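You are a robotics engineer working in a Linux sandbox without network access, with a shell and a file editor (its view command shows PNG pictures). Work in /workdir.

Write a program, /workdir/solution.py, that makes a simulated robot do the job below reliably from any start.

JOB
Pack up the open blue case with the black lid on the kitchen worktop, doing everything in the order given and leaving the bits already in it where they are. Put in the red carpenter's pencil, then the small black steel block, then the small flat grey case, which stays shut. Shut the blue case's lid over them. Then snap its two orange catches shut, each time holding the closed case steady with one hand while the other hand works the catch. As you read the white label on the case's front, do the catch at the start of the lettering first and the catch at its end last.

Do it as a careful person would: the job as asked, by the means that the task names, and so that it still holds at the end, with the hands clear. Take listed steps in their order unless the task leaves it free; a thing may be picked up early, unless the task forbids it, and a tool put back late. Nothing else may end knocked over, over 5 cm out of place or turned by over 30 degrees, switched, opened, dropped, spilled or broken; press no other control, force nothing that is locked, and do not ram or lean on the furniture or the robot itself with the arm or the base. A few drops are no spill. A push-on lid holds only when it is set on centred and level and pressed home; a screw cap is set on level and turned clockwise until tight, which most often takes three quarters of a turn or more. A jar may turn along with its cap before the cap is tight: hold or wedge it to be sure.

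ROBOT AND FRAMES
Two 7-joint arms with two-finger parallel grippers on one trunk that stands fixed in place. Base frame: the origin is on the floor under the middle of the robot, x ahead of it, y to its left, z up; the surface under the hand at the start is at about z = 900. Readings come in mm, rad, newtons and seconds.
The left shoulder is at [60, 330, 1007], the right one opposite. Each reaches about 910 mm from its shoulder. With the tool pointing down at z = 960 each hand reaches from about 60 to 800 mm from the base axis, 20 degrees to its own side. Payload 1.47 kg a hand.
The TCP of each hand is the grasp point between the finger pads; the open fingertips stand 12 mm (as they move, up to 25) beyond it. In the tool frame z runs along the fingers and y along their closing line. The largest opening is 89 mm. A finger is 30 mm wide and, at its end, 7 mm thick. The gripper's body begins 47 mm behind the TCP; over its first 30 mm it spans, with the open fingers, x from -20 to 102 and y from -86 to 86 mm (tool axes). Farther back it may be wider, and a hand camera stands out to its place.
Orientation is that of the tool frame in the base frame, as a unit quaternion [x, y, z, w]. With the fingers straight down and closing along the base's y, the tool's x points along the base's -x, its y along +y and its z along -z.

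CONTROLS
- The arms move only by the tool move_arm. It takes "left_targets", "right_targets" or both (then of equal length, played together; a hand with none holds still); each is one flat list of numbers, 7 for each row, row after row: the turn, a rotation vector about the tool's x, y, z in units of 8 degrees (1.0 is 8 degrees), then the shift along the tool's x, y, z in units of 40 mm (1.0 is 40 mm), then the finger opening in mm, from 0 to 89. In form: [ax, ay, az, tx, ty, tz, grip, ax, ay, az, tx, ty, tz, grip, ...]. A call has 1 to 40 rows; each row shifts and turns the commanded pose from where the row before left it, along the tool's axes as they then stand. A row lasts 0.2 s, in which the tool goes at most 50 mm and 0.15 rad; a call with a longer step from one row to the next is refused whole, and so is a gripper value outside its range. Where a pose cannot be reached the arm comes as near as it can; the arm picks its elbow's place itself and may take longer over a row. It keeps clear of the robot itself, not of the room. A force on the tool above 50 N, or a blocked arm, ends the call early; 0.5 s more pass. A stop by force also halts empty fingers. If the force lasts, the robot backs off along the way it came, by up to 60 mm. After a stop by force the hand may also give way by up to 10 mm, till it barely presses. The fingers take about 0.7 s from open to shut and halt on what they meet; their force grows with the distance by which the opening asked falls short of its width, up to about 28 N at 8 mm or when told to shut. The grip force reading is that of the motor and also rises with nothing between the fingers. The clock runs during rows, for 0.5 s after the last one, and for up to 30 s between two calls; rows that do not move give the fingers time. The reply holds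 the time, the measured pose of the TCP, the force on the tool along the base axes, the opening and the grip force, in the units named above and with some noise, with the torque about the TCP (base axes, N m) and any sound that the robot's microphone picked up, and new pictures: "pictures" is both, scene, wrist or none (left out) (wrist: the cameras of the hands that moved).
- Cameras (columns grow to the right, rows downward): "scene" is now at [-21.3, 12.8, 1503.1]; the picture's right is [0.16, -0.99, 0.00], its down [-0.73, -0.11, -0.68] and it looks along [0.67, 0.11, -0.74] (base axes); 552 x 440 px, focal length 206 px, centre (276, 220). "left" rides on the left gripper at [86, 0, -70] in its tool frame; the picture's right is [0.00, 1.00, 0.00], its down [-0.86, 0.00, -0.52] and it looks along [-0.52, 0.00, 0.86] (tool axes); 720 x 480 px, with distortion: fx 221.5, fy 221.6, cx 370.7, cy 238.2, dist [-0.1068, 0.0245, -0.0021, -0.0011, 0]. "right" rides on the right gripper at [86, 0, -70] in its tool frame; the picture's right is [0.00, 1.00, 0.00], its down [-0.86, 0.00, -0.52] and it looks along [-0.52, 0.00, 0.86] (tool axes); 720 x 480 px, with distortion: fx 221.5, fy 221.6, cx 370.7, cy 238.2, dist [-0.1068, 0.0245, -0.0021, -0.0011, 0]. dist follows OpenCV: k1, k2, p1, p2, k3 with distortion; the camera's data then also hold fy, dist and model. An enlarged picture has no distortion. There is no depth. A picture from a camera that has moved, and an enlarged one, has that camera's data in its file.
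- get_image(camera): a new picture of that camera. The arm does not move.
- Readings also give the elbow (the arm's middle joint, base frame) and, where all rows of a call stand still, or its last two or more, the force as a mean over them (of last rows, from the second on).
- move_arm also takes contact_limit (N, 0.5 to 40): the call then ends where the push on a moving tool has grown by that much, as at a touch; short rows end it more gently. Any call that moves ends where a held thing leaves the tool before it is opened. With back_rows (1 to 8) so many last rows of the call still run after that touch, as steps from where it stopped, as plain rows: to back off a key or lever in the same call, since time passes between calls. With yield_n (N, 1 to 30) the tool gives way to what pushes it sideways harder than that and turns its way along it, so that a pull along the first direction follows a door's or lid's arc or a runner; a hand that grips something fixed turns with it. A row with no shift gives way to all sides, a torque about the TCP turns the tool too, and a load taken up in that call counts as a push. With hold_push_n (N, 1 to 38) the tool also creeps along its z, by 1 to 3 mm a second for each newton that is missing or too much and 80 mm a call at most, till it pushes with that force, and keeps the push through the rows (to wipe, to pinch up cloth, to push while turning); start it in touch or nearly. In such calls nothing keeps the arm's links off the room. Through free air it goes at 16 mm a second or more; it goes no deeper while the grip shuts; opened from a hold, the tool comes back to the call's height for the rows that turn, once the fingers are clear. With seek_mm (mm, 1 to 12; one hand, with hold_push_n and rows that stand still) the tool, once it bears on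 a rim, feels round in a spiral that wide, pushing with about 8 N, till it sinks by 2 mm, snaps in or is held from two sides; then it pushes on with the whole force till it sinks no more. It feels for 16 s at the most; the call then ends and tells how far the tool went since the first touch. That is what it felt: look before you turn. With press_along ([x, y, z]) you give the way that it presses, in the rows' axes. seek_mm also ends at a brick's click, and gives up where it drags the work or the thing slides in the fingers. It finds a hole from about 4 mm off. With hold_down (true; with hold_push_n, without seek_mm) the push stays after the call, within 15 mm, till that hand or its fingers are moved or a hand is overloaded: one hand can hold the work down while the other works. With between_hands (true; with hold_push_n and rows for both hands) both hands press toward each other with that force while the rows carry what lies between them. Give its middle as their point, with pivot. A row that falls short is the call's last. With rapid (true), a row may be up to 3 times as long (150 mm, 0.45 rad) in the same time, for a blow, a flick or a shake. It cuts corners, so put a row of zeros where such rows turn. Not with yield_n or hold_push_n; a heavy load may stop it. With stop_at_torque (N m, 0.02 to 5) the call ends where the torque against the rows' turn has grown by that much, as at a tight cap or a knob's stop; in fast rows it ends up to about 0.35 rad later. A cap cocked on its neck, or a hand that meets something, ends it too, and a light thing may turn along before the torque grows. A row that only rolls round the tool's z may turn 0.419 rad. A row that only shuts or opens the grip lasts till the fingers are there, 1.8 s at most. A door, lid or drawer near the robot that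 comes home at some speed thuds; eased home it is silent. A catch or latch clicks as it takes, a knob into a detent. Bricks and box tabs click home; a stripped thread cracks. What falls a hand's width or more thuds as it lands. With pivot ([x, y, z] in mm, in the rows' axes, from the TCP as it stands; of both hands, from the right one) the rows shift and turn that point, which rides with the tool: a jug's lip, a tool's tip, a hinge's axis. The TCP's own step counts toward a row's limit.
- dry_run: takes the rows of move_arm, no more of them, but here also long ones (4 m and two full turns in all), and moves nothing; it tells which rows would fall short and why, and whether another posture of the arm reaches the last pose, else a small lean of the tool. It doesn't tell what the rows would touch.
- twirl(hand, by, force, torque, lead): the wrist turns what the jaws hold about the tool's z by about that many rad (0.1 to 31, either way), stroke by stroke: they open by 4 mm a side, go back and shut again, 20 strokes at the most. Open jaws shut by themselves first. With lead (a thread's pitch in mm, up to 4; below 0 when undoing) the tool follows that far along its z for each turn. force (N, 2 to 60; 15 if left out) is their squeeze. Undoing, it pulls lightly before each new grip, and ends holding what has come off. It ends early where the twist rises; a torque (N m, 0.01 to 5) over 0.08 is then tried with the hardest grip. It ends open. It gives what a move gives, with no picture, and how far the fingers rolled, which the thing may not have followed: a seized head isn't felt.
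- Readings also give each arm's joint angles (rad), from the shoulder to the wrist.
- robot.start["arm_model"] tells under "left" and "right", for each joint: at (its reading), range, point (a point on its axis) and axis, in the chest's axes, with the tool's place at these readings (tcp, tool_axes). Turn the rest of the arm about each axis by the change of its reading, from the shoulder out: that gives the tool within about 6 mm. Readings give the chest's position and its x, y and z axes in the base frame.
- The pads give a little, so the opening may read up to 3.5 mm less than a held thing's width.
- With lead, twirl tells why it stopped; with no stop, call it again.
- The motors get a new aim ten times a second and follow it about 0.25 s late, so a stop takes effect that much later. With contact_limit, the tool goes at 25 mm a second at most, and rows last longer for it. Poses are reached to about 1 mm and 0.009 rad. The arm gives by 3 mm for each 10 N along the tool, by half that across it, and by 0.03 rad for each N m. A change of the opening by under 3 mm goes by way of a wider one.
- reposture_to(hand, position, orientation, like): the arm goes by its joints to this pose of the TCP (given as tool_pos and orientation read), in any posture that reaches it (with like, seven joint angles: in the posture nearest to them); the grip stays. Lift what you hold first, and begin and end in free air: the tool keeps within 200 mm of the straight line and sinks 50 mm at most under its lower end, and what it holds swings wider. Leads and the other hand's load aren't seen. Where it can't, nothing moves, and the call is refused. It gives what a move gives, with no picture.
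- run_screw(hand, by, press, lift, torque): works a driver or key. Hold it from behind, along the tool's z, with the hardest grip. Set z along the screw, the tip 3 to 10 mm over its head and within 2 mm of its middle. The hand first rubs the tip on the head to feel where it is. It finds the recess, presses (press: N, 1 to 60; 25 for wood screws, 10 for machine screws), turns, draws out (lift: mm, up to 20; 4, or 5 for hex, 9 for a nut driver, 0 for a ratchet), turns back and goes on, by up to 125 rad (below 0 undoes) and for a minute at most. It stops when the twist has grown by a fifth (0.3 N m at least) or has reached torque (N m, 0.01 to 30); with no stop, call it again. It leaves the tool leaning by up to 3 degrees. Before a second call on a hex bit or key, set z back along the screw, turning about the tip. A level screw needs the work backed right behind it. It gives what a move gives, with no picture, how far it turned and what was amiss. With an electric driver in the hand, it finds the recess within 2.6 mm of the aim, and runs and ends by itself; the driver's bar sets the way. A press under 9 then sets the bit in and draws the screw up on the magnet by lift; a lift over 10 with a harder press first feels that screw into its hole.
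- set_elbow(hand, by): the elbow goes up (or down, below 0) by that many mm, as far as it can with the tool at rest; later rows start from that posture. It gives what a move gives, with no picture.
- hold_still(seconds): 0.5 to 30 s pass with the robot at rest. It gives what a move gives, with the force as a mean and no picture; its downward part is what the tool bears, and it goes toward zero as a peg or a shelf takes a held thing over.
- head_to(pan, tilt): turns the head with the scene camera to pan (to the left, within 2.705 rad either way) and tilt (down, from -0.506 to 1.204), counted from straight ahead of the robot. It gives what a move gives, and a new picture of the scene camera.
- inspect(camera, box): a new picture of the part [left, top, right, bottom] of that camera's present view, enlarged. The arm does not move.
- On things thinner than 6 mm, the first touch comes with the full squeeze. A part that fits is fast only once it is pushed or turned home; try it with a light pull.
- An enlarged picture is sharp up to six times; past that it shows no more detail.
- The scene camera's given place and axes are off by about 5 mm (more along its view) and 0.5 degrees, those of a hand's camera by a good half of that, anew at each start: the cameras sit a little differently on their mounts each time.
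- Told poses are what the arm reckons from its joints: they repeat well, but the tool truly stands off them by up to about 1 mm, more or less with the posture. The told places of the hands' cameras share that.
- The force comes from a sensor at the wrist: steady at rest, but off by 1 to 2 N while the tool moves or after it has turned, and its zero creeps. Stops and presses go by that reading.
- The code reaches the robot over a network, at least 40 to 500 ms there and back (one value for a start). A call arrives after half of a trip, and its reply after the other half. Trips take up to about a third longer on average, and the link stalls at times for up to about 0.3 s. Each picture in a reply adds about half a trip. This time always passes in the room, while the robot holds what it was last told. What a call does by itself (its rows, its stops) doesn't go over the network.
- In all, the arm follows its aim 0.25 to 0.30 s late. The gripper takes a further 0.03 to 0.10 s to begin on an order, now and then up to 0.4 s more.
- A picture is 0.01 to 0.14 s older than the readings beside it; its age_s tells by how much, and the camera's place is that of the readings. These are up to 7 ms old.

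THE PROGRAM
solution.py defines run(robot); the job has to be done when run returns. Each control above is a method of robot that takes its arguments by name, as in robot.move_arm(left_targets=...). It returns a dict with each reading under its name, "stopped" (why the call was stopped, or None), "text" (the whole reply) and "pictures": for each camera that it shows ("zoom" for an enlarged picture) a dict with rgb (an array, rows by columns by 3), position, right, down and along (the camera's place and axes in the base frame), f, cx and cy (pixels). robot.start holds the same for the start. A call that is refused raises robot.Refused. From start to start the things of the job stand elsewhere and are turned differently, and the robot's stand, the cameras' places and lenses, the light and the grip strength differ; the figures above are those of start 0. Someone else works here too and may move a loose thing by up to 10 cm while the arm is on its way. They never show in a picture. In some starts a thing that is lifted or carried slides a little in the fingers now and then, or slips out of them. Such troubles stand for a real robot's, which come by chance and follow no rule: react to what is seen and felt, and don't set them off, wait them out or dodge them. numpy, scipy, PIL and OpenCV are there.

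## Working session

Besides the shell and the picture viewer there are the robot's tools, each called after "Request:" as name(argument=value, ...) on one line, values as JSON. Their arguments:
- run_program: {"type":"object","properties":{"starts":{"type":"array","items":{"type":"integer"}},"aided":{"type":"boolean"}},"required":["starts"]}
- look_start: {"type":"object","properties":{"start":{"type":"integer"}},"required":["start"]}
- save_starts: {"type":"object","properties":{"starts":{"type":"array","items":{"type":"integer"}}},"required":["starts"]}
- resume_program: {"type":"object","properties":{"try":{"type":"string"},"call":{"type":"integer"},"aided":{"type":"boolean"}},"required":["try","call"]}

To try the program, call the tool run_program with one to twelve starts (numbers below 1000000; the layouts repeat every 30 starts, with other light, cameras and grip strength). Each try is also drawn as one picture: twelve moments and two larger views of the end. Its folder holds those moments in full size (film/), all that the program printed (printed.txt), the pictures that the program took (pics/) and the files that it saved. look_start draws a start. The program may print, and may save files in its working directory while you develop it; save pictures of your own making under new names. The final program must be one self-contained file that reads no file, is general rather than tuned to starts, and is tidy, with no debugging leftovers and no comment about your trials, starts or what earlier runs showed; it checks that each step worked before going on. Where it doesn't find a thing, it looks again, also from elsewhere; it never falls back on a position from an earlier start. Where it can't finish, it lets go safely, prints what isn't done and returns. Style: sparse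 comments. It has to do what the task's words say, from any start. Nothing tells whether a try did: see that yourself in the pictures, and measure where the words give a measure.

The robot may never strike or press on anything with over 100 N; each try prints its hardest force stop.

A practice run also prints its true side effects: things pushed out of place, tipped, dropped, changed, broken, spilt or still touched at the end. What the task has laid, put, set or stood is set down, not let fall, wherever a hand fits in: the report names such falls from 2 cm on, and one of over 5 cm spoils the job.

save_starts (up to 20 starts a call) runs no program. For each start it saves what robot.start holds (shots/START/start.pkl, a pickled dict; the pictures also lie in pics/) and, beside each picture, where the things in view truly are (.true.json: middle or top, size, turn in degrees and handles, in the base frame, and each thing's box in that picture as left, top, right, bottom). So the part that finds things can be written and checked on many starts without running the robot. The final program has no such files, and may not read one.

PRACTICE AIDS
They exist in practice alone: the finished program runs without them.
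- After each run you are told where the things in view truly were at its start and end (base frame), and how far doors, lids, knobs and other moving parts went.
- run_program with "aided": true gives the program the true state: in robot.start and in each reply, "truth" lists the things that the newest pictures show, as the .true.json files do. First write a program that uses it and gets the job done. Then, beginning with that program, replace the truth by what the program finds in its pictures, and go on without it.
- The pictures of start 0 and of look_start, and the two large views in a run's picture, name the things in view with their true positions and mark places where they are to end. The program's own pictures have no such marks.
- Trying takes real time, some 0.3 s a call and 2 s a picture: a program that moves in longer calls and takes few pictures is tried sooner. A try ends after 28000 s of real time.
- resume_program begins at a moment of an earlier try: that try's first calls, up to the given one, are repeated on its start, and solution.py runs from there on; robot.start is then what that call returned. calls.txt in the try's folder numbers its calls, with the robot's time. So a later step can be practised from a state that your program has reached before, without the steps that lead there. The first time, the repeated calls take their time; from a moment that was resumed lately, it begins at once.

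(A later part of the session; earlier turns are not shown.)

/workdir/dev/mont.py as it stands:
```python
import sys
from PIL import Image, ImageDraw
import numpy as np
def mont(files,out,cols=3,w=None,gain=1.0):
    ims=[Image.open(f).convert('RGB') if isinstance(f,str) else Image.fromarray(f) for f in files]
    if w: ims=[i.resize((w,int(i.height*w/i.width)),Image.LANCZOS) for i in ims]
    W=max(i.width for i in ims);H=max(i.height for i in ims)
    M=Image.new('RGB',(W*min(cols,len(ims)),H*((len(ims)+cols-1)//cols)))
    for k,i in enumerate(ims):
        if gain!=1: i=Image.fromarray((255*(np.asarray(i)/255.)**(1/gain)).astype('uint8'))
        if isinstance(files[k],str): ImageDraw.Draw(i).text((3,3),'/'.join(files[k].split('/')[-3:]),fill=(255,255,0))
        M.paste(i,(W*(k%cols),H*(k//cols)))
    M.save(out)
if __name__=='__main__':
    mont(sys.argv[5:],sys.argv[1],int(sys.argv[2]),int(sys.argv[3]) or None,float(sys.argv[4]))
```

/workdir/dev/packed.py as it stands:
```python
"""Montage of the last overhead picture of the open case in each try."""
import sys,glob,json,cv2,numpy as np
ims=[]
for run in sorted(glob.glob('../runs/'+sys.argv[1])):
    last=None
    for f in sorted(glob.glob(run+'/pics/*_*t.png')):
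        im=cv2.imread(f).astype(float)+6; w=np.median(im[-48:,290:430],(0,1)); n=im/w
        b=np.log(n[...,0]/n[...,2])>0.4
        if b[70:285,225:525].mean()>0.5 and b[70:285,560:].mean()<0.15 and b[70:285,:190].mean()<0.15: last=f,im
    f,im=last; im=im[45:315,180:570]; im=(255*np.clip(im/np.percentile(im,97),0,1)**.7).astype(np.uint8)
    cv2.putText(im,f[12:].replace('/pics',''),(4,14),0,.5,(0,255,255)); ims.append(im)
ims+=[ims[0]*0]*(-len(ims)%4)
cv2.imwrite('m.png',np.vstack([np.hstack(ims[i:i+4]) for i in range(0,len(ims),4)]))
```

Request:
run_program(starts=[420,421,422,423,424,425,426,427,428,429])

```text
start 420: the program ran to its end; ended at 343 s after 150 calls; force stops 0; side effects: none; picture: runs/028_start420/film.png
truly, at the start (base frame, mm): carpenter pencil middle [324.0, 335.0, 904.0], turned 93.0 degrees; boring bit case top [540.0, 102.0, 905.0], turned -90.0 degrees; steel spacer middle [475.0, -271.0, 909.0], turned 170.0 degrees; driver bit case middle [532.0, -122.0, 911.0], turned 97.0 degrees; boring bit case lid middle [662.0, 102.0, 1085.0], turned to 95.0 degrees (shut 0.0, open 105.0); boring bit case middle [540.0, 102.0, 935.0], turned -90.0 degrees; left case catch middle [408.0, 198.0, 966.0], turned to 45.0 degrees (shut 0.0, open 80.0); right case catch middle [408.0, 6.0, 966.0], turned to 45.0 degrees (shut 0.0, open 80.0); screw clamp middle [599.0, 338.0, 1471.0], turned -90.0 degrees; work glove middle [643.0, -198.0, 1463.0]; boring bit middle [484.0, 41.0, 916.0], turned -92.0 degrees; driver bit case lid middle [532.0, -122.0, 929.0], turned to -0.0 degrees (shut 0.0, open 105.0)
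truly, at the end (base frame, mm): boring bit case lid middle [540.0, 102.0, 977.0], turned to -0.0 degrees (shut 0.0, open 105.0); boring bit case middle [541.0, 102.0, 935.0], turned -90.0 degrees; left case catch middle [427.0, 198.0, 973.0], turned to -0.0 degrees (shut 0.0, open 80.0); right case catch middle [427.0, 6.0, 973.0], turned to 0.0 degrees (shut 0.0, open 80.0); screw clamp middle [599.0, 338.0, 1471.0], turned -90.0 degrees; clamp arm middle [591.0, 338.0, 1499.0], slid to 0.0 (shut -31.0, open 55.0); screw clamp middle [599.0, 692.0, 1476.0], turned -90.0 degrees
truly, parts that move: boring bit case lid turns from 0 (shut) to 105 (open) degrees: 95 at the start, -0 to 95.1 on the way, -0 at the end; left case catch turns from 0 (shut) to 80 (open) degrees: 45 at the start, 0 to 45.2 on the way, -0 at the end; right case catch turns from 0 (shut) to 80 (open) degrees: 45 at the start, 0 to 45.3 on the way, 0 at the end; driver bit case lid turns from 0 (shut) to 105 (open) degrees: -0 at the start, -0 to -0 on the way, -0 at the end; driver bit case catch turns from 0 (shut) to 80 (open) degrees: -0 at the start, -0 to -0 on the way, -0 at the end; dishwasher start button slides from 0 (shut) to 4 (open) mm: -0 at the start, -0 to -0 on the way, -0 at the end; clamp arm slides from -31 (shut) to 55 (open) mm: 0 at the start, 0 to 0 on the way, 0 at the end
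The case is packed and latched.

start 421: the program ran to its end; ended at 317 s after 132 calls; force stops 0; side effects: none; picture: runs/028_start421/film.png
truly, at the start (base frame, mm): carpenter pencil middle [616.0, 377.0, 904.0], turned -13.0 degrees; boring bit case top [455.0, 7.0, 905.0], turned -93.0 degrees; steel spacer middle [446.0, -367.0, 909.0], turned 23.0 degrees; driver bit case middle [480.0, -220.0, 911.0], turned -90.0 degrees; boring bit case lid middle [577.0, 0.0, 1085.0], turned to 95.0 degrees (shut 0.0, open 105.0); boring bit case middle [455.0, 7.0, 935.0], turned -93.0 degrees; left case catch middle [329.0, 111.0, 966.0], turned to 45.0 degrees (shut 0.0, open 80.0); right case catch middle [318.0, -81.0, 966.0], turned to 45.0 degrees (shut 0.0, open 80.0); screw clamp middle [599.0, 338.0, 1471.0], turned -90.0 degrees; work glove middle [643.0, -198.0, 1463.0]; boring bit middle [404.0, 69.0, 916.0], turned -89.0 degrees; boring bit middle [458.0, 66.0, 916.0], turned -92.0 degrees; driver bit case catch middle [443.0, -220.0, 928.0], turned to -0.0 degrees (shut 0.0, open 80.0); boring bit middle [396.0, -50.0, 916.0], turned -95.0 degrees
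truly, at the end (base frame, mm): boring bit case lid middle [455.0, 7.0, 977.0], turned to -0.0 degrees (shut 0.0, open 105.0); boring bit case middle [456.0, 7.0, 935.0], turned -93.0 degrees; left case catch middle [348.0, 110.0, 973.0], turned to -0.0 degrees (shut 0.0, open 80.0); right case catch middle [337.0, -82.0, 973.0], turned to 0.0 degrees (shut 0.0, open 80.0); screw clamp middle [599.0, 338.0, 1471.0], turned -90.0 degrees; clamp pad middle [628.0, 338.0, 1455.0], slid to 0.1 (shut -12.0, open 8.0); clamp arm middle [591.0, 338.0, 1499.0], slid to 0.0 (shut -31.0, open 55.0)
truly, parts that move: boring bit case lid turns from 0 (shut) to 105 (open) degrees: 95 at the start, -0 to 95.1 on the way, -0 at the end; left case catch turns from 0 (shut) to 80 (open) degrees: 45 at the start, 0 to 45.2 on the way, -0 at the end; right case catch turns from 0 (shut) to 80 (open) degrees: 45 at the start, 0 to 45.3 on the way, 0 at the end; driver bit case catch turns from 0 (shut) to 80 (open) degrees: -0 at the start, -0 to -0 on the way, -0 at the end; driver bit case lid turns from 0 (shut) to 105 (open) degrees: -0 at the start, -0 to -0 on the way, -0 at the end; dishwasher start button slides from 0 (shut) to 4 (open) mm: -0 at the start, -0 to -0 on the way, -0 at the end; clamp pad slides from -12 (shut) to 8 (open) mm: 0.1 at the start, 0.1 to 0.1 on the way, 0.1 at the end; clamp arm slides from -31 (shut) to 55 (open) mm: 0 at the start, 0 to 0 on the way, 0 at the end
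The case is packed and latched.

start 422: the program ran to its end; ended at 332 s after 131 calls; force stops 0; side effects: none; picture: runs/028_start422/film.png
truly, at the start (base frame, mm): carpenter pencil middle [417.0, 170.0, 904.0], turned -69.0 degrees; boring bit case top [603.0, 62.0, 905.0], turned -91.0 degrees; steel spacer middle [355.0, -100.0, 909.0], turned -58.0 degrees; driver bit case middle [600.0, -183.0, 911.0], turned -90.0 degrees; boring bit case lid middle [725.0, 59.0, 1085.0], turned to 95.0 degrees (shut 0.0, open 105.0); boring bit case middle [603.0, 62.0, 935.0], turned -91.0 degrees; left case catch middle [473.0, 161.0, 966.0], turned to 45.0 degrees (shut 0.0, open 80.0); right case catch middle [469.0, -31.0, 966.0], turned to 45.0 degrees (shut 0.0, open 80.0); screw clamp middle [649.0, 338.0, 1471.0], turned -90.0 degrees; work glove middle [693.0, -199.0, 1463.0]
truly, at the end (base frame, mm): boring bit case lid middle [603.0, 62.0, 977.0], turned to -0.0 degrees (shut 0.0, open 105.0); boring bit case middle [604.0, 62.0, 935.0], turned -91.0 degrees; left case catch middle [493.0, 160.0, 973.0], turned to -0.0 degrees (shut 0.0, open 80.0); right case catch middle [488.0, -31.0, 973.0], turned to 0.0 degrees (shut 0.0, open 80.0); screw clamp middle [649.0, 338.0, 1471.0], turned -90.0 degrees; clamp arm middle [641.0, 338.0, 1499.0], slid to 0.0 (shut -31.0, open 55.0)
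truly, parts that move: boring bit case lid turns from 0 (shut) to 105 (open) degrees: 95 at the start, -0 to 95.1 on the way, -0 at the end; left case catch turns from 0 (shut) to 80 (open) degrees: 45 at the start, 0 to 45.2 on the way, -0 at the end; right case catch turns from 0 (shut) to 80 (open) degrees: 45 at the start, 0 to 45.3 on the way, 0 at the end; driver bit case catch turns from 0 (shut) to 80 (open) degrees: -0 at the start, -0 to -0 on the way, -0 at the end; driver bit case lid turns from 0 (shut) to 105 (open) degrees: -0 at the start, -0 to -0 on the way, -0 at the end; dishwasher start button slides from 0 (shut) to 4 (open) mm: -0 at the start, -0 to -0 on the way, -0 at the end; clamp arm slides from -31 (shut) to 55 (open) mm: 0 at the start, 0 to 0 on the way, 0 at the end
The case is packed and latched.

start 423: the program ran to its end; ended at 277 s after 129 calls; force stops 0; side effects: none; picture: runs/028_start423/film.png
truly, at the start (base frame, mm): carpenter pencil middle [458.0, 313.0, 904.0], turned -42.0 degrees; boring bit case top [658.0, 50.0, 905.0], turned -90.0 degrees; steel spacer middle [455.0, -405.0, 909.0], turned 46.0 degrees; driver bit case middle [623.0, -231.0, 911.0], turned 75.0 degrees; boring bit case lid middle [780.0, 50.0, 1085.0], turned to 95.0 degrees (shut 0.0, open 105.0); boring bit case middle [658.0, 50.0, 935.0], turned -90.0 degrees; left case catch middle [526.0, 146.0, 966.0], turned to 45.0 degrees (shut 0.0, open 80.0); right case catch middle [526.0, -46.0, 966.0], turned to 45.0 degrees (shut 0.0, open 80.0); screw clamp middle [649.0, 338.0, 1471.0], turned -90.0 degrees; work glove middle [693.0, -199.0, 1463.0]
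truly, at the end (base frame, mm): boring bit case lid middle [658.0, 50.0, 977.0], turned to -0.0 degrees (shut 0.0, open 105.0); boring bit case middle [659.0, 50.0, 935.0], turned -90.0 degrees; left case catch middle [545.0, 146.0, 973.0], turned to -0.0 degrees (shut 0.0, open 80.0); right case catch middle [545.0, -46.0, 973.0], turned to 0.1 degrees (shut 0.0, open 80.0); screw clamp middle [649.0, 338.0, 1471.0], turned -90.0 degrees; clamp pad middle [679.0, 338.0, 1455.0], slid to 0.1 (shut -12.0, open 8.0); clamp arm middle [641.0, 338.0, 1499.0], slid to 0.0 (shut -31.0, open 55.0)
truly, parts that move: boring bit case lid turns from 0 (shut) to 105 (open) degrees: 95 at the start, -0 to 95.1 on the way, -0 at the end; left case catch turns from 0 (shut) to 80 (open) degrees: 45 at the start, 0 to 45.2 on the way, -0 at the end; right case catch turns from 0 (shut) to 80 (open) degrees: 45 at the start, 0.1 to 45.2 on the way, 0.1 at the end; driver bit case lid turns from 0 (shut) to 105 (open) degrees: -0 at the start, -0 to -0 on the way, -0 at the end; driver bit case catch turns from 0 (shut) to 80 (open) degrees: -0 at the start, -0 to -0 on the way, -0 at the end; dishwasher start button slides from 0 (shut) to 4 (open) mm: -0 at the start, -0 to -0 on the way, -0 at the end; clamp pad slides from -12 (shut) to 8 (open) mm: 0.1 at the start, 0.1 to 0.1 on the way, 0.1 at the end; clamp arm slides from -31 (shut) to 55 (open) mm: 0 at the start, 0 to 0 on the way, 0 at the end
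The case is packed and latched.

start 424: the program ran to its end; ended at 287 s after 125 calls; force stops 0; side effects: none; picture: runs/028_start424/film.png
truly, at the start (base frame, mm): carpenter pencil middle [684.0, 214.0, 904.0], turned -13.0 degrees; boring bit case top [540.0, -96.0, 905.0], turned -90.0 degrees; steel spacer middle [431.0, -479.0, 909.0], turned -162.0 degrees; driver bit case middle [503.0, -374.0, 911.0], turned 94.0 degrees; boring bit case lid middle [662.0, -96.0, 1085.0], turned to 95.0 degrees (shut 0.0, open 105.0); boring bit case middle [540.0, -96.0, 935.0], turned -90.0 degrees; left case catch middle [408.0, 0.0, 966.0], turned to 45.0 degrees (shut 0.0, open 80.0); right case catch middle [408.0, -192.0, 966.0], turned to 45.0 degrees (shut 0.0, open 80.0); screw clamp middle [599.0, 338.0, 1471.0], turned -90.0 degrees; work glove middle [643.0, -199.0, 1463.0]
truly, at the end (base frame, mm): boring bit case lid middle [540.0, -96.0, 977.0], turned to -0.0 degrees (shut 0.0, open 105.0); boring bit case middle [541.0, -96.0, 935.0], turned -90.0 degrees; left case catch middle [427.0, 0.0, 973.0], turned to -0.0 degrees (shut 0.0, open 80.0); right case catch middle [427.0, -192.0, 973.0], turned to 0.0 degrees (shut 0.0, open 80.0); screw clamp middle [599.0, 338.0, 1471.0], turned -90.0 degrees
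truly, parts that move: boring bit case lid turns from 0 (shut) to 105 (open) degrees: 95 at the start, -0 to 95.1 on the way, -0 at the end; left case catch turns from 0 (shut) to 80 (open) degrees: 45 at the start, 0 to 45.2 on the way, -0 at the end; right case catch turns from 0 (shut) to 80 (open) degrees: 45 at the start, 0 to 45.3 on the way, 0 at the end; driver bit case lid turns from 0 (shut) to 105 (open) degrees: -0 at the start, -0 to -0 on the way, -0 at the end; driver bit case catch turns from 0 (shut) to 80 (open) degrees: -0 at the start, -0 to -0 on the way, -0 at the end; dishwasher start button slides from 0 (shut) to 4 (open) mm: -0 at the start, -0 to -0 on the way, -0 at the end
The case is packed and latched.

start 425: the program ran to its end; ended at 284 s after 124 calls; force stops 0; side effects: none; picture: runs/028_start425/film.png
truly, at the start (base frame, mm): carpenter pencil middle [403.0, 272.0, 904.0], turned 164.0 degrees; boring bit case top [472.0, 0.0, 905.0], turned -90.0 degrees; steel spacer middle [444.0, -371.0, 909.0], turned -19.0 degrees; driver bit case middle [482.0, -270.0, 911.0], turned -90.0 degrees; boring bit case lid middle [594.0, 0.0, 1085.0], turned to 95.0 degrees (shut 0.0, open 105.0); boring bit case middle [472.0, 0.0, 935.0], turned -90.0 degrees; left case catch middle [340.0, 96.0, 966.0], turned to 45.0 degrees (shut 0.0, open 80.0); right case catch middle [340.0, -96.0, 966.0], turned to 45.0 degrees (shut 0.0, open 80.0); screw clamp middle [649.0, 288.0, 1471.0], turned -90.0 degrees; boring bit middle [417.0, 59.0, 916.0], turned -86.0 degrees; boring bit middle [416.0, -61.0, 916.0], turned -92.0 degrees; boring bit middle [472.0, 59.0, 916.0], turned -88.0 degrees; boring bit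 middle [472.0, -60.0, 916.0], turned -92.0 degrees; driver bit case catch middle [445.0, -270.0, 928.0], turned to -0.0 degrees (shut 0.0, open 80.0)
truly, at the end (base frame, mm): boring bit case lid middle [472.0, 0.0, 977.0], turned to -0.0 degrees (shut 0.0, open 105.0); boring bit case middle [473.0, 0.0, 935.0], turned -90.0 degrees; left case catch middle [359.0, 96.0, 973.0], turned to -0.0 degrees (shut 0.0, open 80.0); right case catch middle [359.0, -96.0, 973.0], turned to -0.0 degrees (shut 0.0, open 80.0); screw clamp middle [649.0, 288.0, 1471.0], turned -90.0 degrees
truly, parts that move: boring bit case lid turns from 0 (shut) to 105 (open) degrees: 95 at the start, -0 to 95.1 on the way, -0 at the end; left case catch turns from 0 (shut) to 80 (open) degrees: 45 at the start, 0 to 45.2 on the way, -0 at the end; right case catch turns from 0 (shut) to 80 (open) degrees: 45 at the start, -0 to 45.3 on the way, -0 at the end; driver bit case catch turns from 0 (shut) to 80 (open) degrees: -0 at the start, -0 to -0 on the way, -0 at the end; driver bit case lid turns from 0 (shut) to 105 (open) degrees: -0 at the start, -0 to -0 on the way, -0 at the end
The case is packed and latched.

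start 426: the program ran to its end; ended at 272 s after 122 calls; force stops 0; side effects: none; picture: runs/028_start426/film.png
truly, at the start (base frame, mm): carpenter pencil middle [458.0, 292.0, 904.0], turned -115.0 degrees; boring bit case top [536.0, -91.0, 905.0], turned -90.0 degrees; steel spacer middle [319.0, -182.0, 909.0], turned -156.0 degrees; driver bit case middle [550.0, -374.0, 911.0], turned -90.0 degrees; boring bit case lid middle [658.0, -90.0, 1085.0], turned to 95.0 degrees (shut 0.0, open 105.0); boring bit case middle [536.0, -91.0, 935.0], turned -90.0 degrees; left case catch middle [403.0, 4.0, 966.0], turned to 45.0 degrees (shut 0.0, open 80.0); right case catch middle [405.0, -188.0, 966.0], turned to 45.0 degrees (shut 0.0, open 80.0); screw clamp middle [599.0, 338.0, 1471.0], turned -90.0 degrees; work glove middle [643.0, -199.0, 1463.0]; clamp arm middle [591.0, 338.0, 1499.0], slid to 0.0 (shut -31.0, open 55.0); clamp pad middle [629.0, 338.0, 1455.0], slid to 0.1 (shut -12.0, open 8.0)
truly, at the end (base frame, mm): boring bit case lid middle [536.0, -91.0, 977.0], turned to -0.0 degrees (shut 0.0, open 105.0); boring bit case middle [537.0, -91.0, 935.0], turned -89.0 degrees; left case catch middle [422.0, 4.0, 973.0], turned to -0.0 degrees (shut 0.0, open 80.0); right case catch middle [424.0, -188.0, 973.0], turned to 0.1 degrees (shut 0.0, open 80.0); screw clamp middle [599.0, 338.0, 1471.0], turned -90.0 degrees; clamp pad middle [629.0, 338.0, 1455.0], slid to 0.1 (shut -12.0, open 8.0); clamp arm middle [591.0, 338.0, 1499.0], slid to 0.0 (shut -31.0, open 55.0)
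truly, parts that move: boring bit case lid turns from 0 (shut) to 105 (open) degrees: 95 at the start, -0 to 95.1 on the way, -0 at the end; left case catch turns from 0 (shut) to 80 (open) degrees: 45 at the start, 0 to 45.2 on the way, -0 at the end; right case catch turns from 0 (shut) to 80 (open) degrees: 45 at the start, 0.1 to 45.3 on the way, 0.1 at the end; clamp arm slides from -31 (shut) to 55 (open) mm: 0 at the start, 0 to 0 on the way, 0 at the end; clamp pad slides from -12 (shut) to 8 (open) mm: 0.1 at the start, 0.1 to 0.1 on the way, 0.1 at the end; driver bit case catch turns from 0 (shut) to 80 (open) degrees: -0 at the start, -0 to -0 on the way, -0 at the end; driver bit case lid turns from 0 (shut) to 105 (open) degrees: -0 at the start, -0 to -0 on the way, -0 at the end
The case is packed and latched.

start 427: the program ran to its end; ended at 355 s after 146 calls; force stops 0; side effects: none; picture: runs/028_start427/film.png
truly, at the start (base frame, mm): carpenter pencil middle [570.0, 364.0, 904.0], turned -28.0 degrees; boring bit case top [491.0, 50.0, 905.0], turned -90.0 degrees; steel spacer middle [435.0, -152.0, 909.0], turned -1.0 degrees; driver bit case middle [499.0, -328.0, 911.0], turned -77.0 degrees; boring bit case lid middle [613.0, 50.0, 1085.0], turned to 95.0 degrees (shut 0.0, open 105.0); boring bit case middle [491.0, 50.0, 935.0], turned -90.0 degrees; left case catch middle [359.0, 146.0, 966.0], turned to 45.0 degrees (shut 0.0, open 80.0); right case catch middle [359.0, -46.0, 966.0], turned to 45.0 degrees (shut 0.0, open 80.0); boring bit middle [435.0, -11.0, 916.0], turned -92.0 degrees; boring bit middle [436.0, 109.0, 916.0], turned -86.0 degrees
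truly, at the end (base frame, mm): boring bit case lid middle [491.0, 50.0, 977.0], turned to -0.0 degrees (shut 0.0, open 105.0); boring bit case middle [492.0, 50.0, 935.0], turned -90.0 degrees; left case catch middle [378.0, 146.0, 973.0], turned to -0.0 degrees (shut 0.0, open 80.0); right case catch middle [378.0, -46.0, 973.0], turned to 0.0 degrees (shut 0.0, open 80.0); screw clamp middle [699.0, 338.0, 1471.0], turned -90.0 degrees
truly, parts that move: boring bit case lid turns from 0 (shut) to 105 (open) degrees: 95 at the start, -0 to 95.1 on the way, -0 at the end; left case catch turns from 0 (shut) to 80 (open) degrees: 45 at the start, 0 to 45.2 on the way, -0 at the end; right case catch turns from 0 (shut) to 80 (open) degrees: 45 at the start, 0 to 45.3 on the way, 0 at the end; driver bit case catch turns from 0 (shut) to 80 (open) degrees: -0 at the start, -0 to -0 on the way, -0 at the end; driver bit case lid turns from 0 (shut) to 105 (open) degrees: -0 at the start, -0 to -0 on the way, -0 at the end; dishwasher start button slides from 0 (shut) to 4 (open) mm: -0 at the start, -0 to -0 on the way, -0 at the end
the fingers missed the steel block
The case is packed and latched.

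start 428: the program ran to its end; ended at 294 s after 134 calls; force stops 0; side effects: none; picture: runs/028_start428/film.png
truly, at the start (base frame, mm): carpenter pencil middle [586.0, 332.0, 904.0], turned 49.0 degrees; boring bit case top [512.0, -107.0, 905.0], turned -93.0 degrees; steel spacer middle [361.0, -257.0, 909.0], turned -66.0 degrees; driver bit case middle [532.0, -375.0, 911.0], turned -101.0 degrees; boring bit case lid middle [634.0, -114.0, 1085.0], turned to 95.0 degrees (shut 0.0, open 105.0); boring bit case middle [512.0, -107.0, 935.0], turned -93.0 degrees; left case catch middle [386.0, -3.0, 966.0], turned to 45.0 degrees (shut 0.0, open 80.0); right case catch middle [375.0, -195.0, 966.0], turned to 45.0 degrees (shut 0.0, open 80.0); screw clamp middle [599.0, 338.0, 1471.0], turned -90.0 degrees; work glove middle [643.0, -198.0, 1463.0]; boring bit middle [461.0, -45.0, 916.0], turned -89.0 degrees; clamp pad middle [628.0, 338.0, 1455.0], slid to 0.1 (shut -12.0, open 8.0)
truly, at the end (base frame, mm): boring bit case lid middle [512.0, -107.0, 977.0], turned to -0.0 degrees (shut 0.0, open 105.0); boring bit case middle [513.0, -107.0, 935.0], turned -93.0 degrees; left case catch middle [405.0, -5.0, 973.0], turned to -0.0 degrees (shut 0.0, open 80.0); right case catch middle [394.0, -196.0, 973.0], turned to 0.1 degrees (shut 0.0, open 80.0); screw clamp middle [599.0, 338.0, 1471.0], turned -90.0 degrees; clamp pad middle [628.0, 338.0, 1455.0], slid to 0.1 (shut -12.0, open 8.0); clamp arm middle [591.0, 338.0, 1499.0], slid to 0.0 (shut -31.0, open 55.0)
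truly, parts that move: boring bit case lid turns from 0 (shut) to 105 (open) degrees: 95 at the start, -0 to 95.1 on the way, -0 at the end; left case catch turns from 0 (shut) to 80 (open) degrees: 45 at the start, 0 to 45.2 on the way, -0 at the end; right case catch turns from 0 (shut) to 80 (open) degrees: 45 at the start, 0.1 to 45.3 on the way, 0.1 at the end; clamp pad slides from -12 (shut) to 8 (open) mm: 0.1 at the start, 0.1 to 0.1 on the way, 0.1 at the end; driver bit case catch turns from 0 (shut) to 80 (open) degrees: -0 at the start, -0 to -0 on the way, -0 at the end; driver bit case lid turns from 0 (shut) to 105 (open) degrees: -0 at the start, -0 to -0 on the way, -0 at the end; clamp arm slides from -31 (shut) to 55 (open) mm: 0 at the start, 0 to 0 on the way, 0 at the end
The case is packed and latched.

start 429: the program ran to its end; ended at 339 s after 137 calls; force stops 0; side effects: none; picture: runs/028_start429/film.png
truly, at the start (base frame, mm): carpenter pencil middle [577.0, 269.0, 904.0], turned 14.0 degrees; boring bit case top [693.0, -27.0, 905.0], turned -84.0 degrees; steel spacer middle [509.0, -350.0, 909.0], turned 118.0 degrees; driver bit case middle [654.0, -332.0, 911.0], turned 113.0 degrees; boring bit case lid middle [815.0, -14.0, 1085.0], turned to 95.0 degrees (shut 0.0, open 105.0); boring bit case middle [693.0, -27.0, 935.0], turned -84.0 degrees; left case catch middle [552.0, 54.0, 966.0], turned to 45.0 degrees (shut 0.0, open 80.0); right case catch middle [572.0, -137.0, 966.0], turned to 45.0 degrees (shut 0.0, open 80.0); screw clamp middle [699.0, 288.0, 1471.0], turned -90.0 degrees
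truly, at the end (base frame, mm): boring bit case lid middle [693.0, -27.0, 977.0], turned to -0.0 degrees (shut 0.0, open 105.0); boring bit case middle [694.0, -27.0, 935.0], turned -84.0 degrees; left case catch middle [571.0, 56.0, 973.0], turned to -0.0 degrees (shut 0.0, open 80.0); right case catch middle [591.0, -135.0, 973.0], turned to 0.0 degrees (shut 0.0, open 80.0); screw clamp middle [699.0, 288.0, 1471.0], turned -90.0 degrees; dishwasher start button middle [393.0, -208.0, 780.0], slid to -0.0 (shut 0.0, open 4.0)
truly, parts that move: boring bit case lid turns from 0 (shut) to 105 (open) degrees: 95 at the start, -0 to 95.1 on the way, -0 at the end; left case catch turns from 0 (shut) to 80 (open) degrees: 45 at the start, -0 to 45.2 on the way, -0 at the end; right case catch turns from 0 (shut) to 80 (open) degrees: 45 at the start, 0 to 45.3 on the way, 0 at the end; driver bit case lid turns from 0 (shut) to 105 (open) degrees: -0 at the start, -0 to -0 on the way, -0 at the end; driver bit case catch turns from 0 (shut) to 80 (open) degrees: -0 at the start, -0 to -0 on the way, -0 at the end; dishwasher start button slides from 0 (shut) to 4 (open) mm: -0 at the start, -0 to -0 on the way, -0 at the end
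the right hand was stopped: stopped in row 7 (right hand): the held thing left the tool; the commanded pose is now the measured one
The case is packed and latched.
```

```bash
cd /workdir/dev; md5sum ../solution.py good_026.py; python3 packed.py '02[78]_*'; for r in 027_start412 028_start429 027_start414 028_start427; do echo $r; ls ../runs/$r/pics/*.png | xargs -n1 basename | sed 's/.png//' | tail -n +8 | head -n 18 | tr '\n' ' '; echo; done
```

```text
8f8ebb1460968d2f1ca158161475afd2  ../solution.py
8f8ebb1460968d2f1ca158161475afd2  good_026.py
027_start412
011_left 018_right 023_left 027_right 030_left 034_left 045_left 055_left 062_right 077_left 082_right 086_right 095_right 104_right 105_right 109_right 126_right 128_right 
028_start429
011_left 016_left 028_left 039_left 045_right 060_right 064_right 073_right 083_right 085_right 094_right 103_right 106_right 109_right 126_right 129_right 134_left 144_left 
027_start414
011_left 013_left 017_left 027_left 038_left 043_right 054_right 057_right 072_right 076_right 085_right 095_right 098_right 105_right 113_right 114_right 118_right 134_right 
028_start427
011_left 016_left 027_left 037_left 041_right 047_left 051_right 055_left 059_right 063_right 075_right 079_right 088_right 097_right 100_right 107_right 115_right 116_right 
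```

View /workdir/dev/m.png

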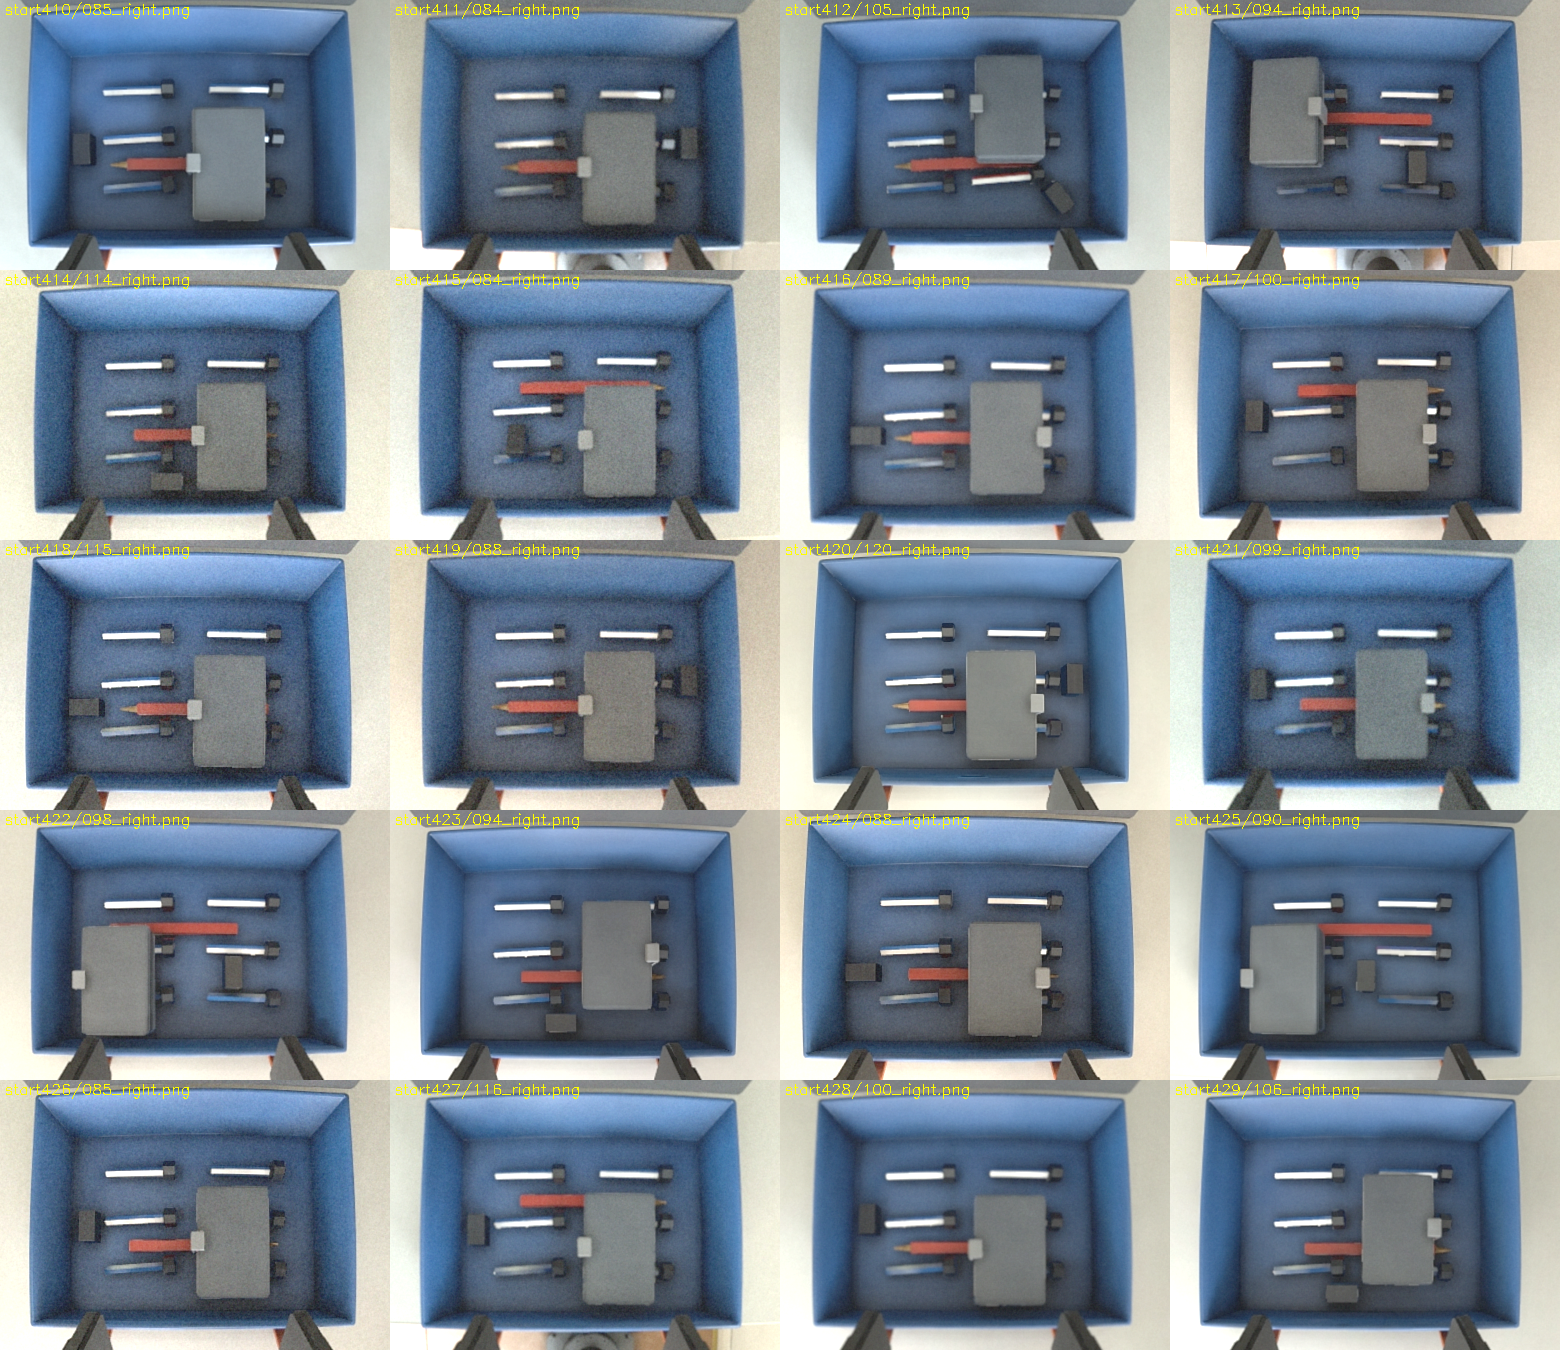

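```bash
cd /workdir/dev; A=../runs/027_start412/pics; B=../runs/028_start429/pics; python3 mont.py m.png 3 560 1.3 $A/055_left.png $A/062_right.png $A/082_right.png $B/045_right.png $B/060_right.png $B/083_right.png
```

```text
(no output)
```

View /workdir/dev/m.png

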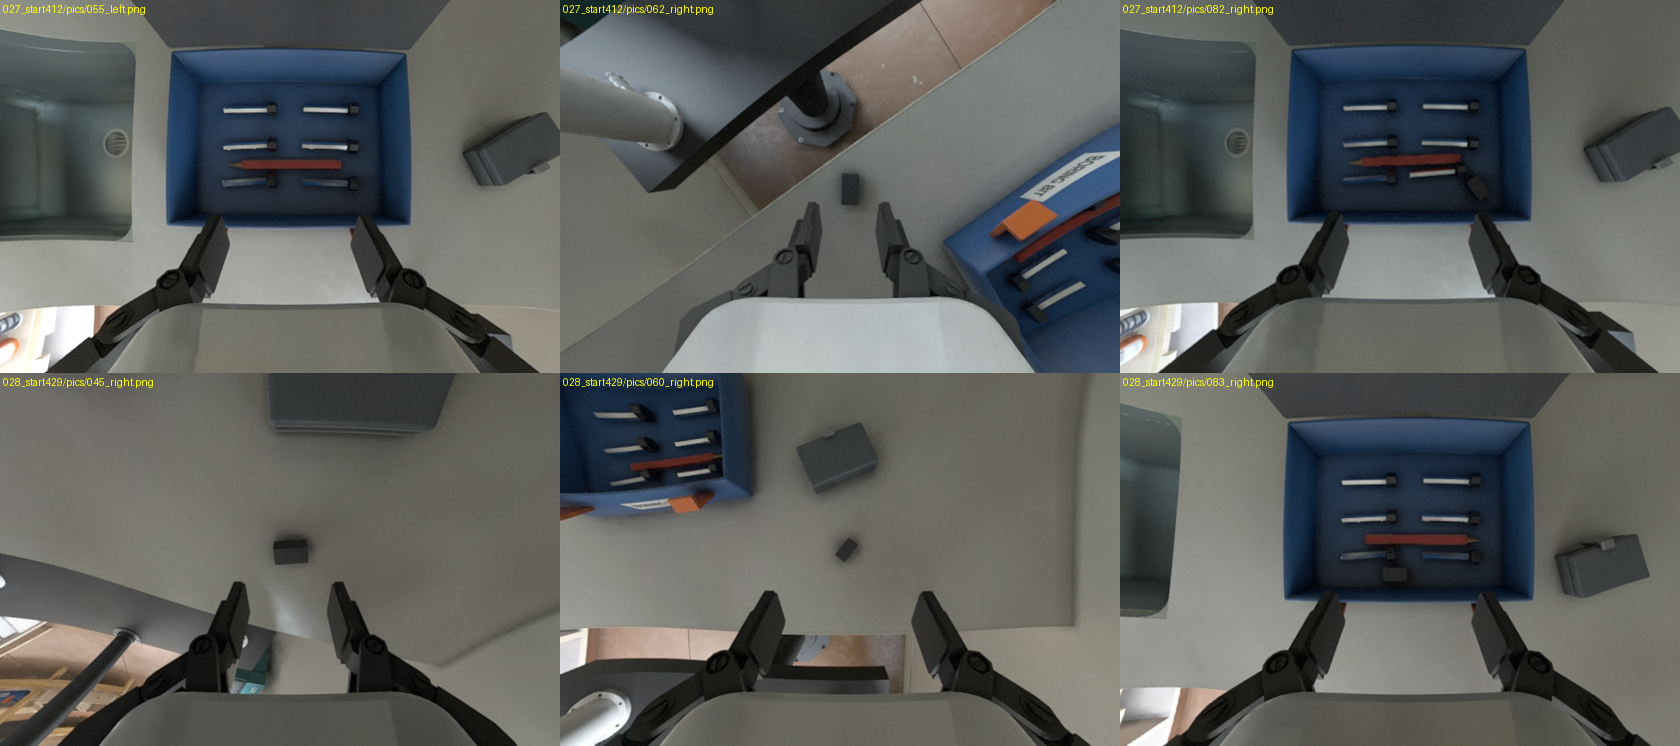

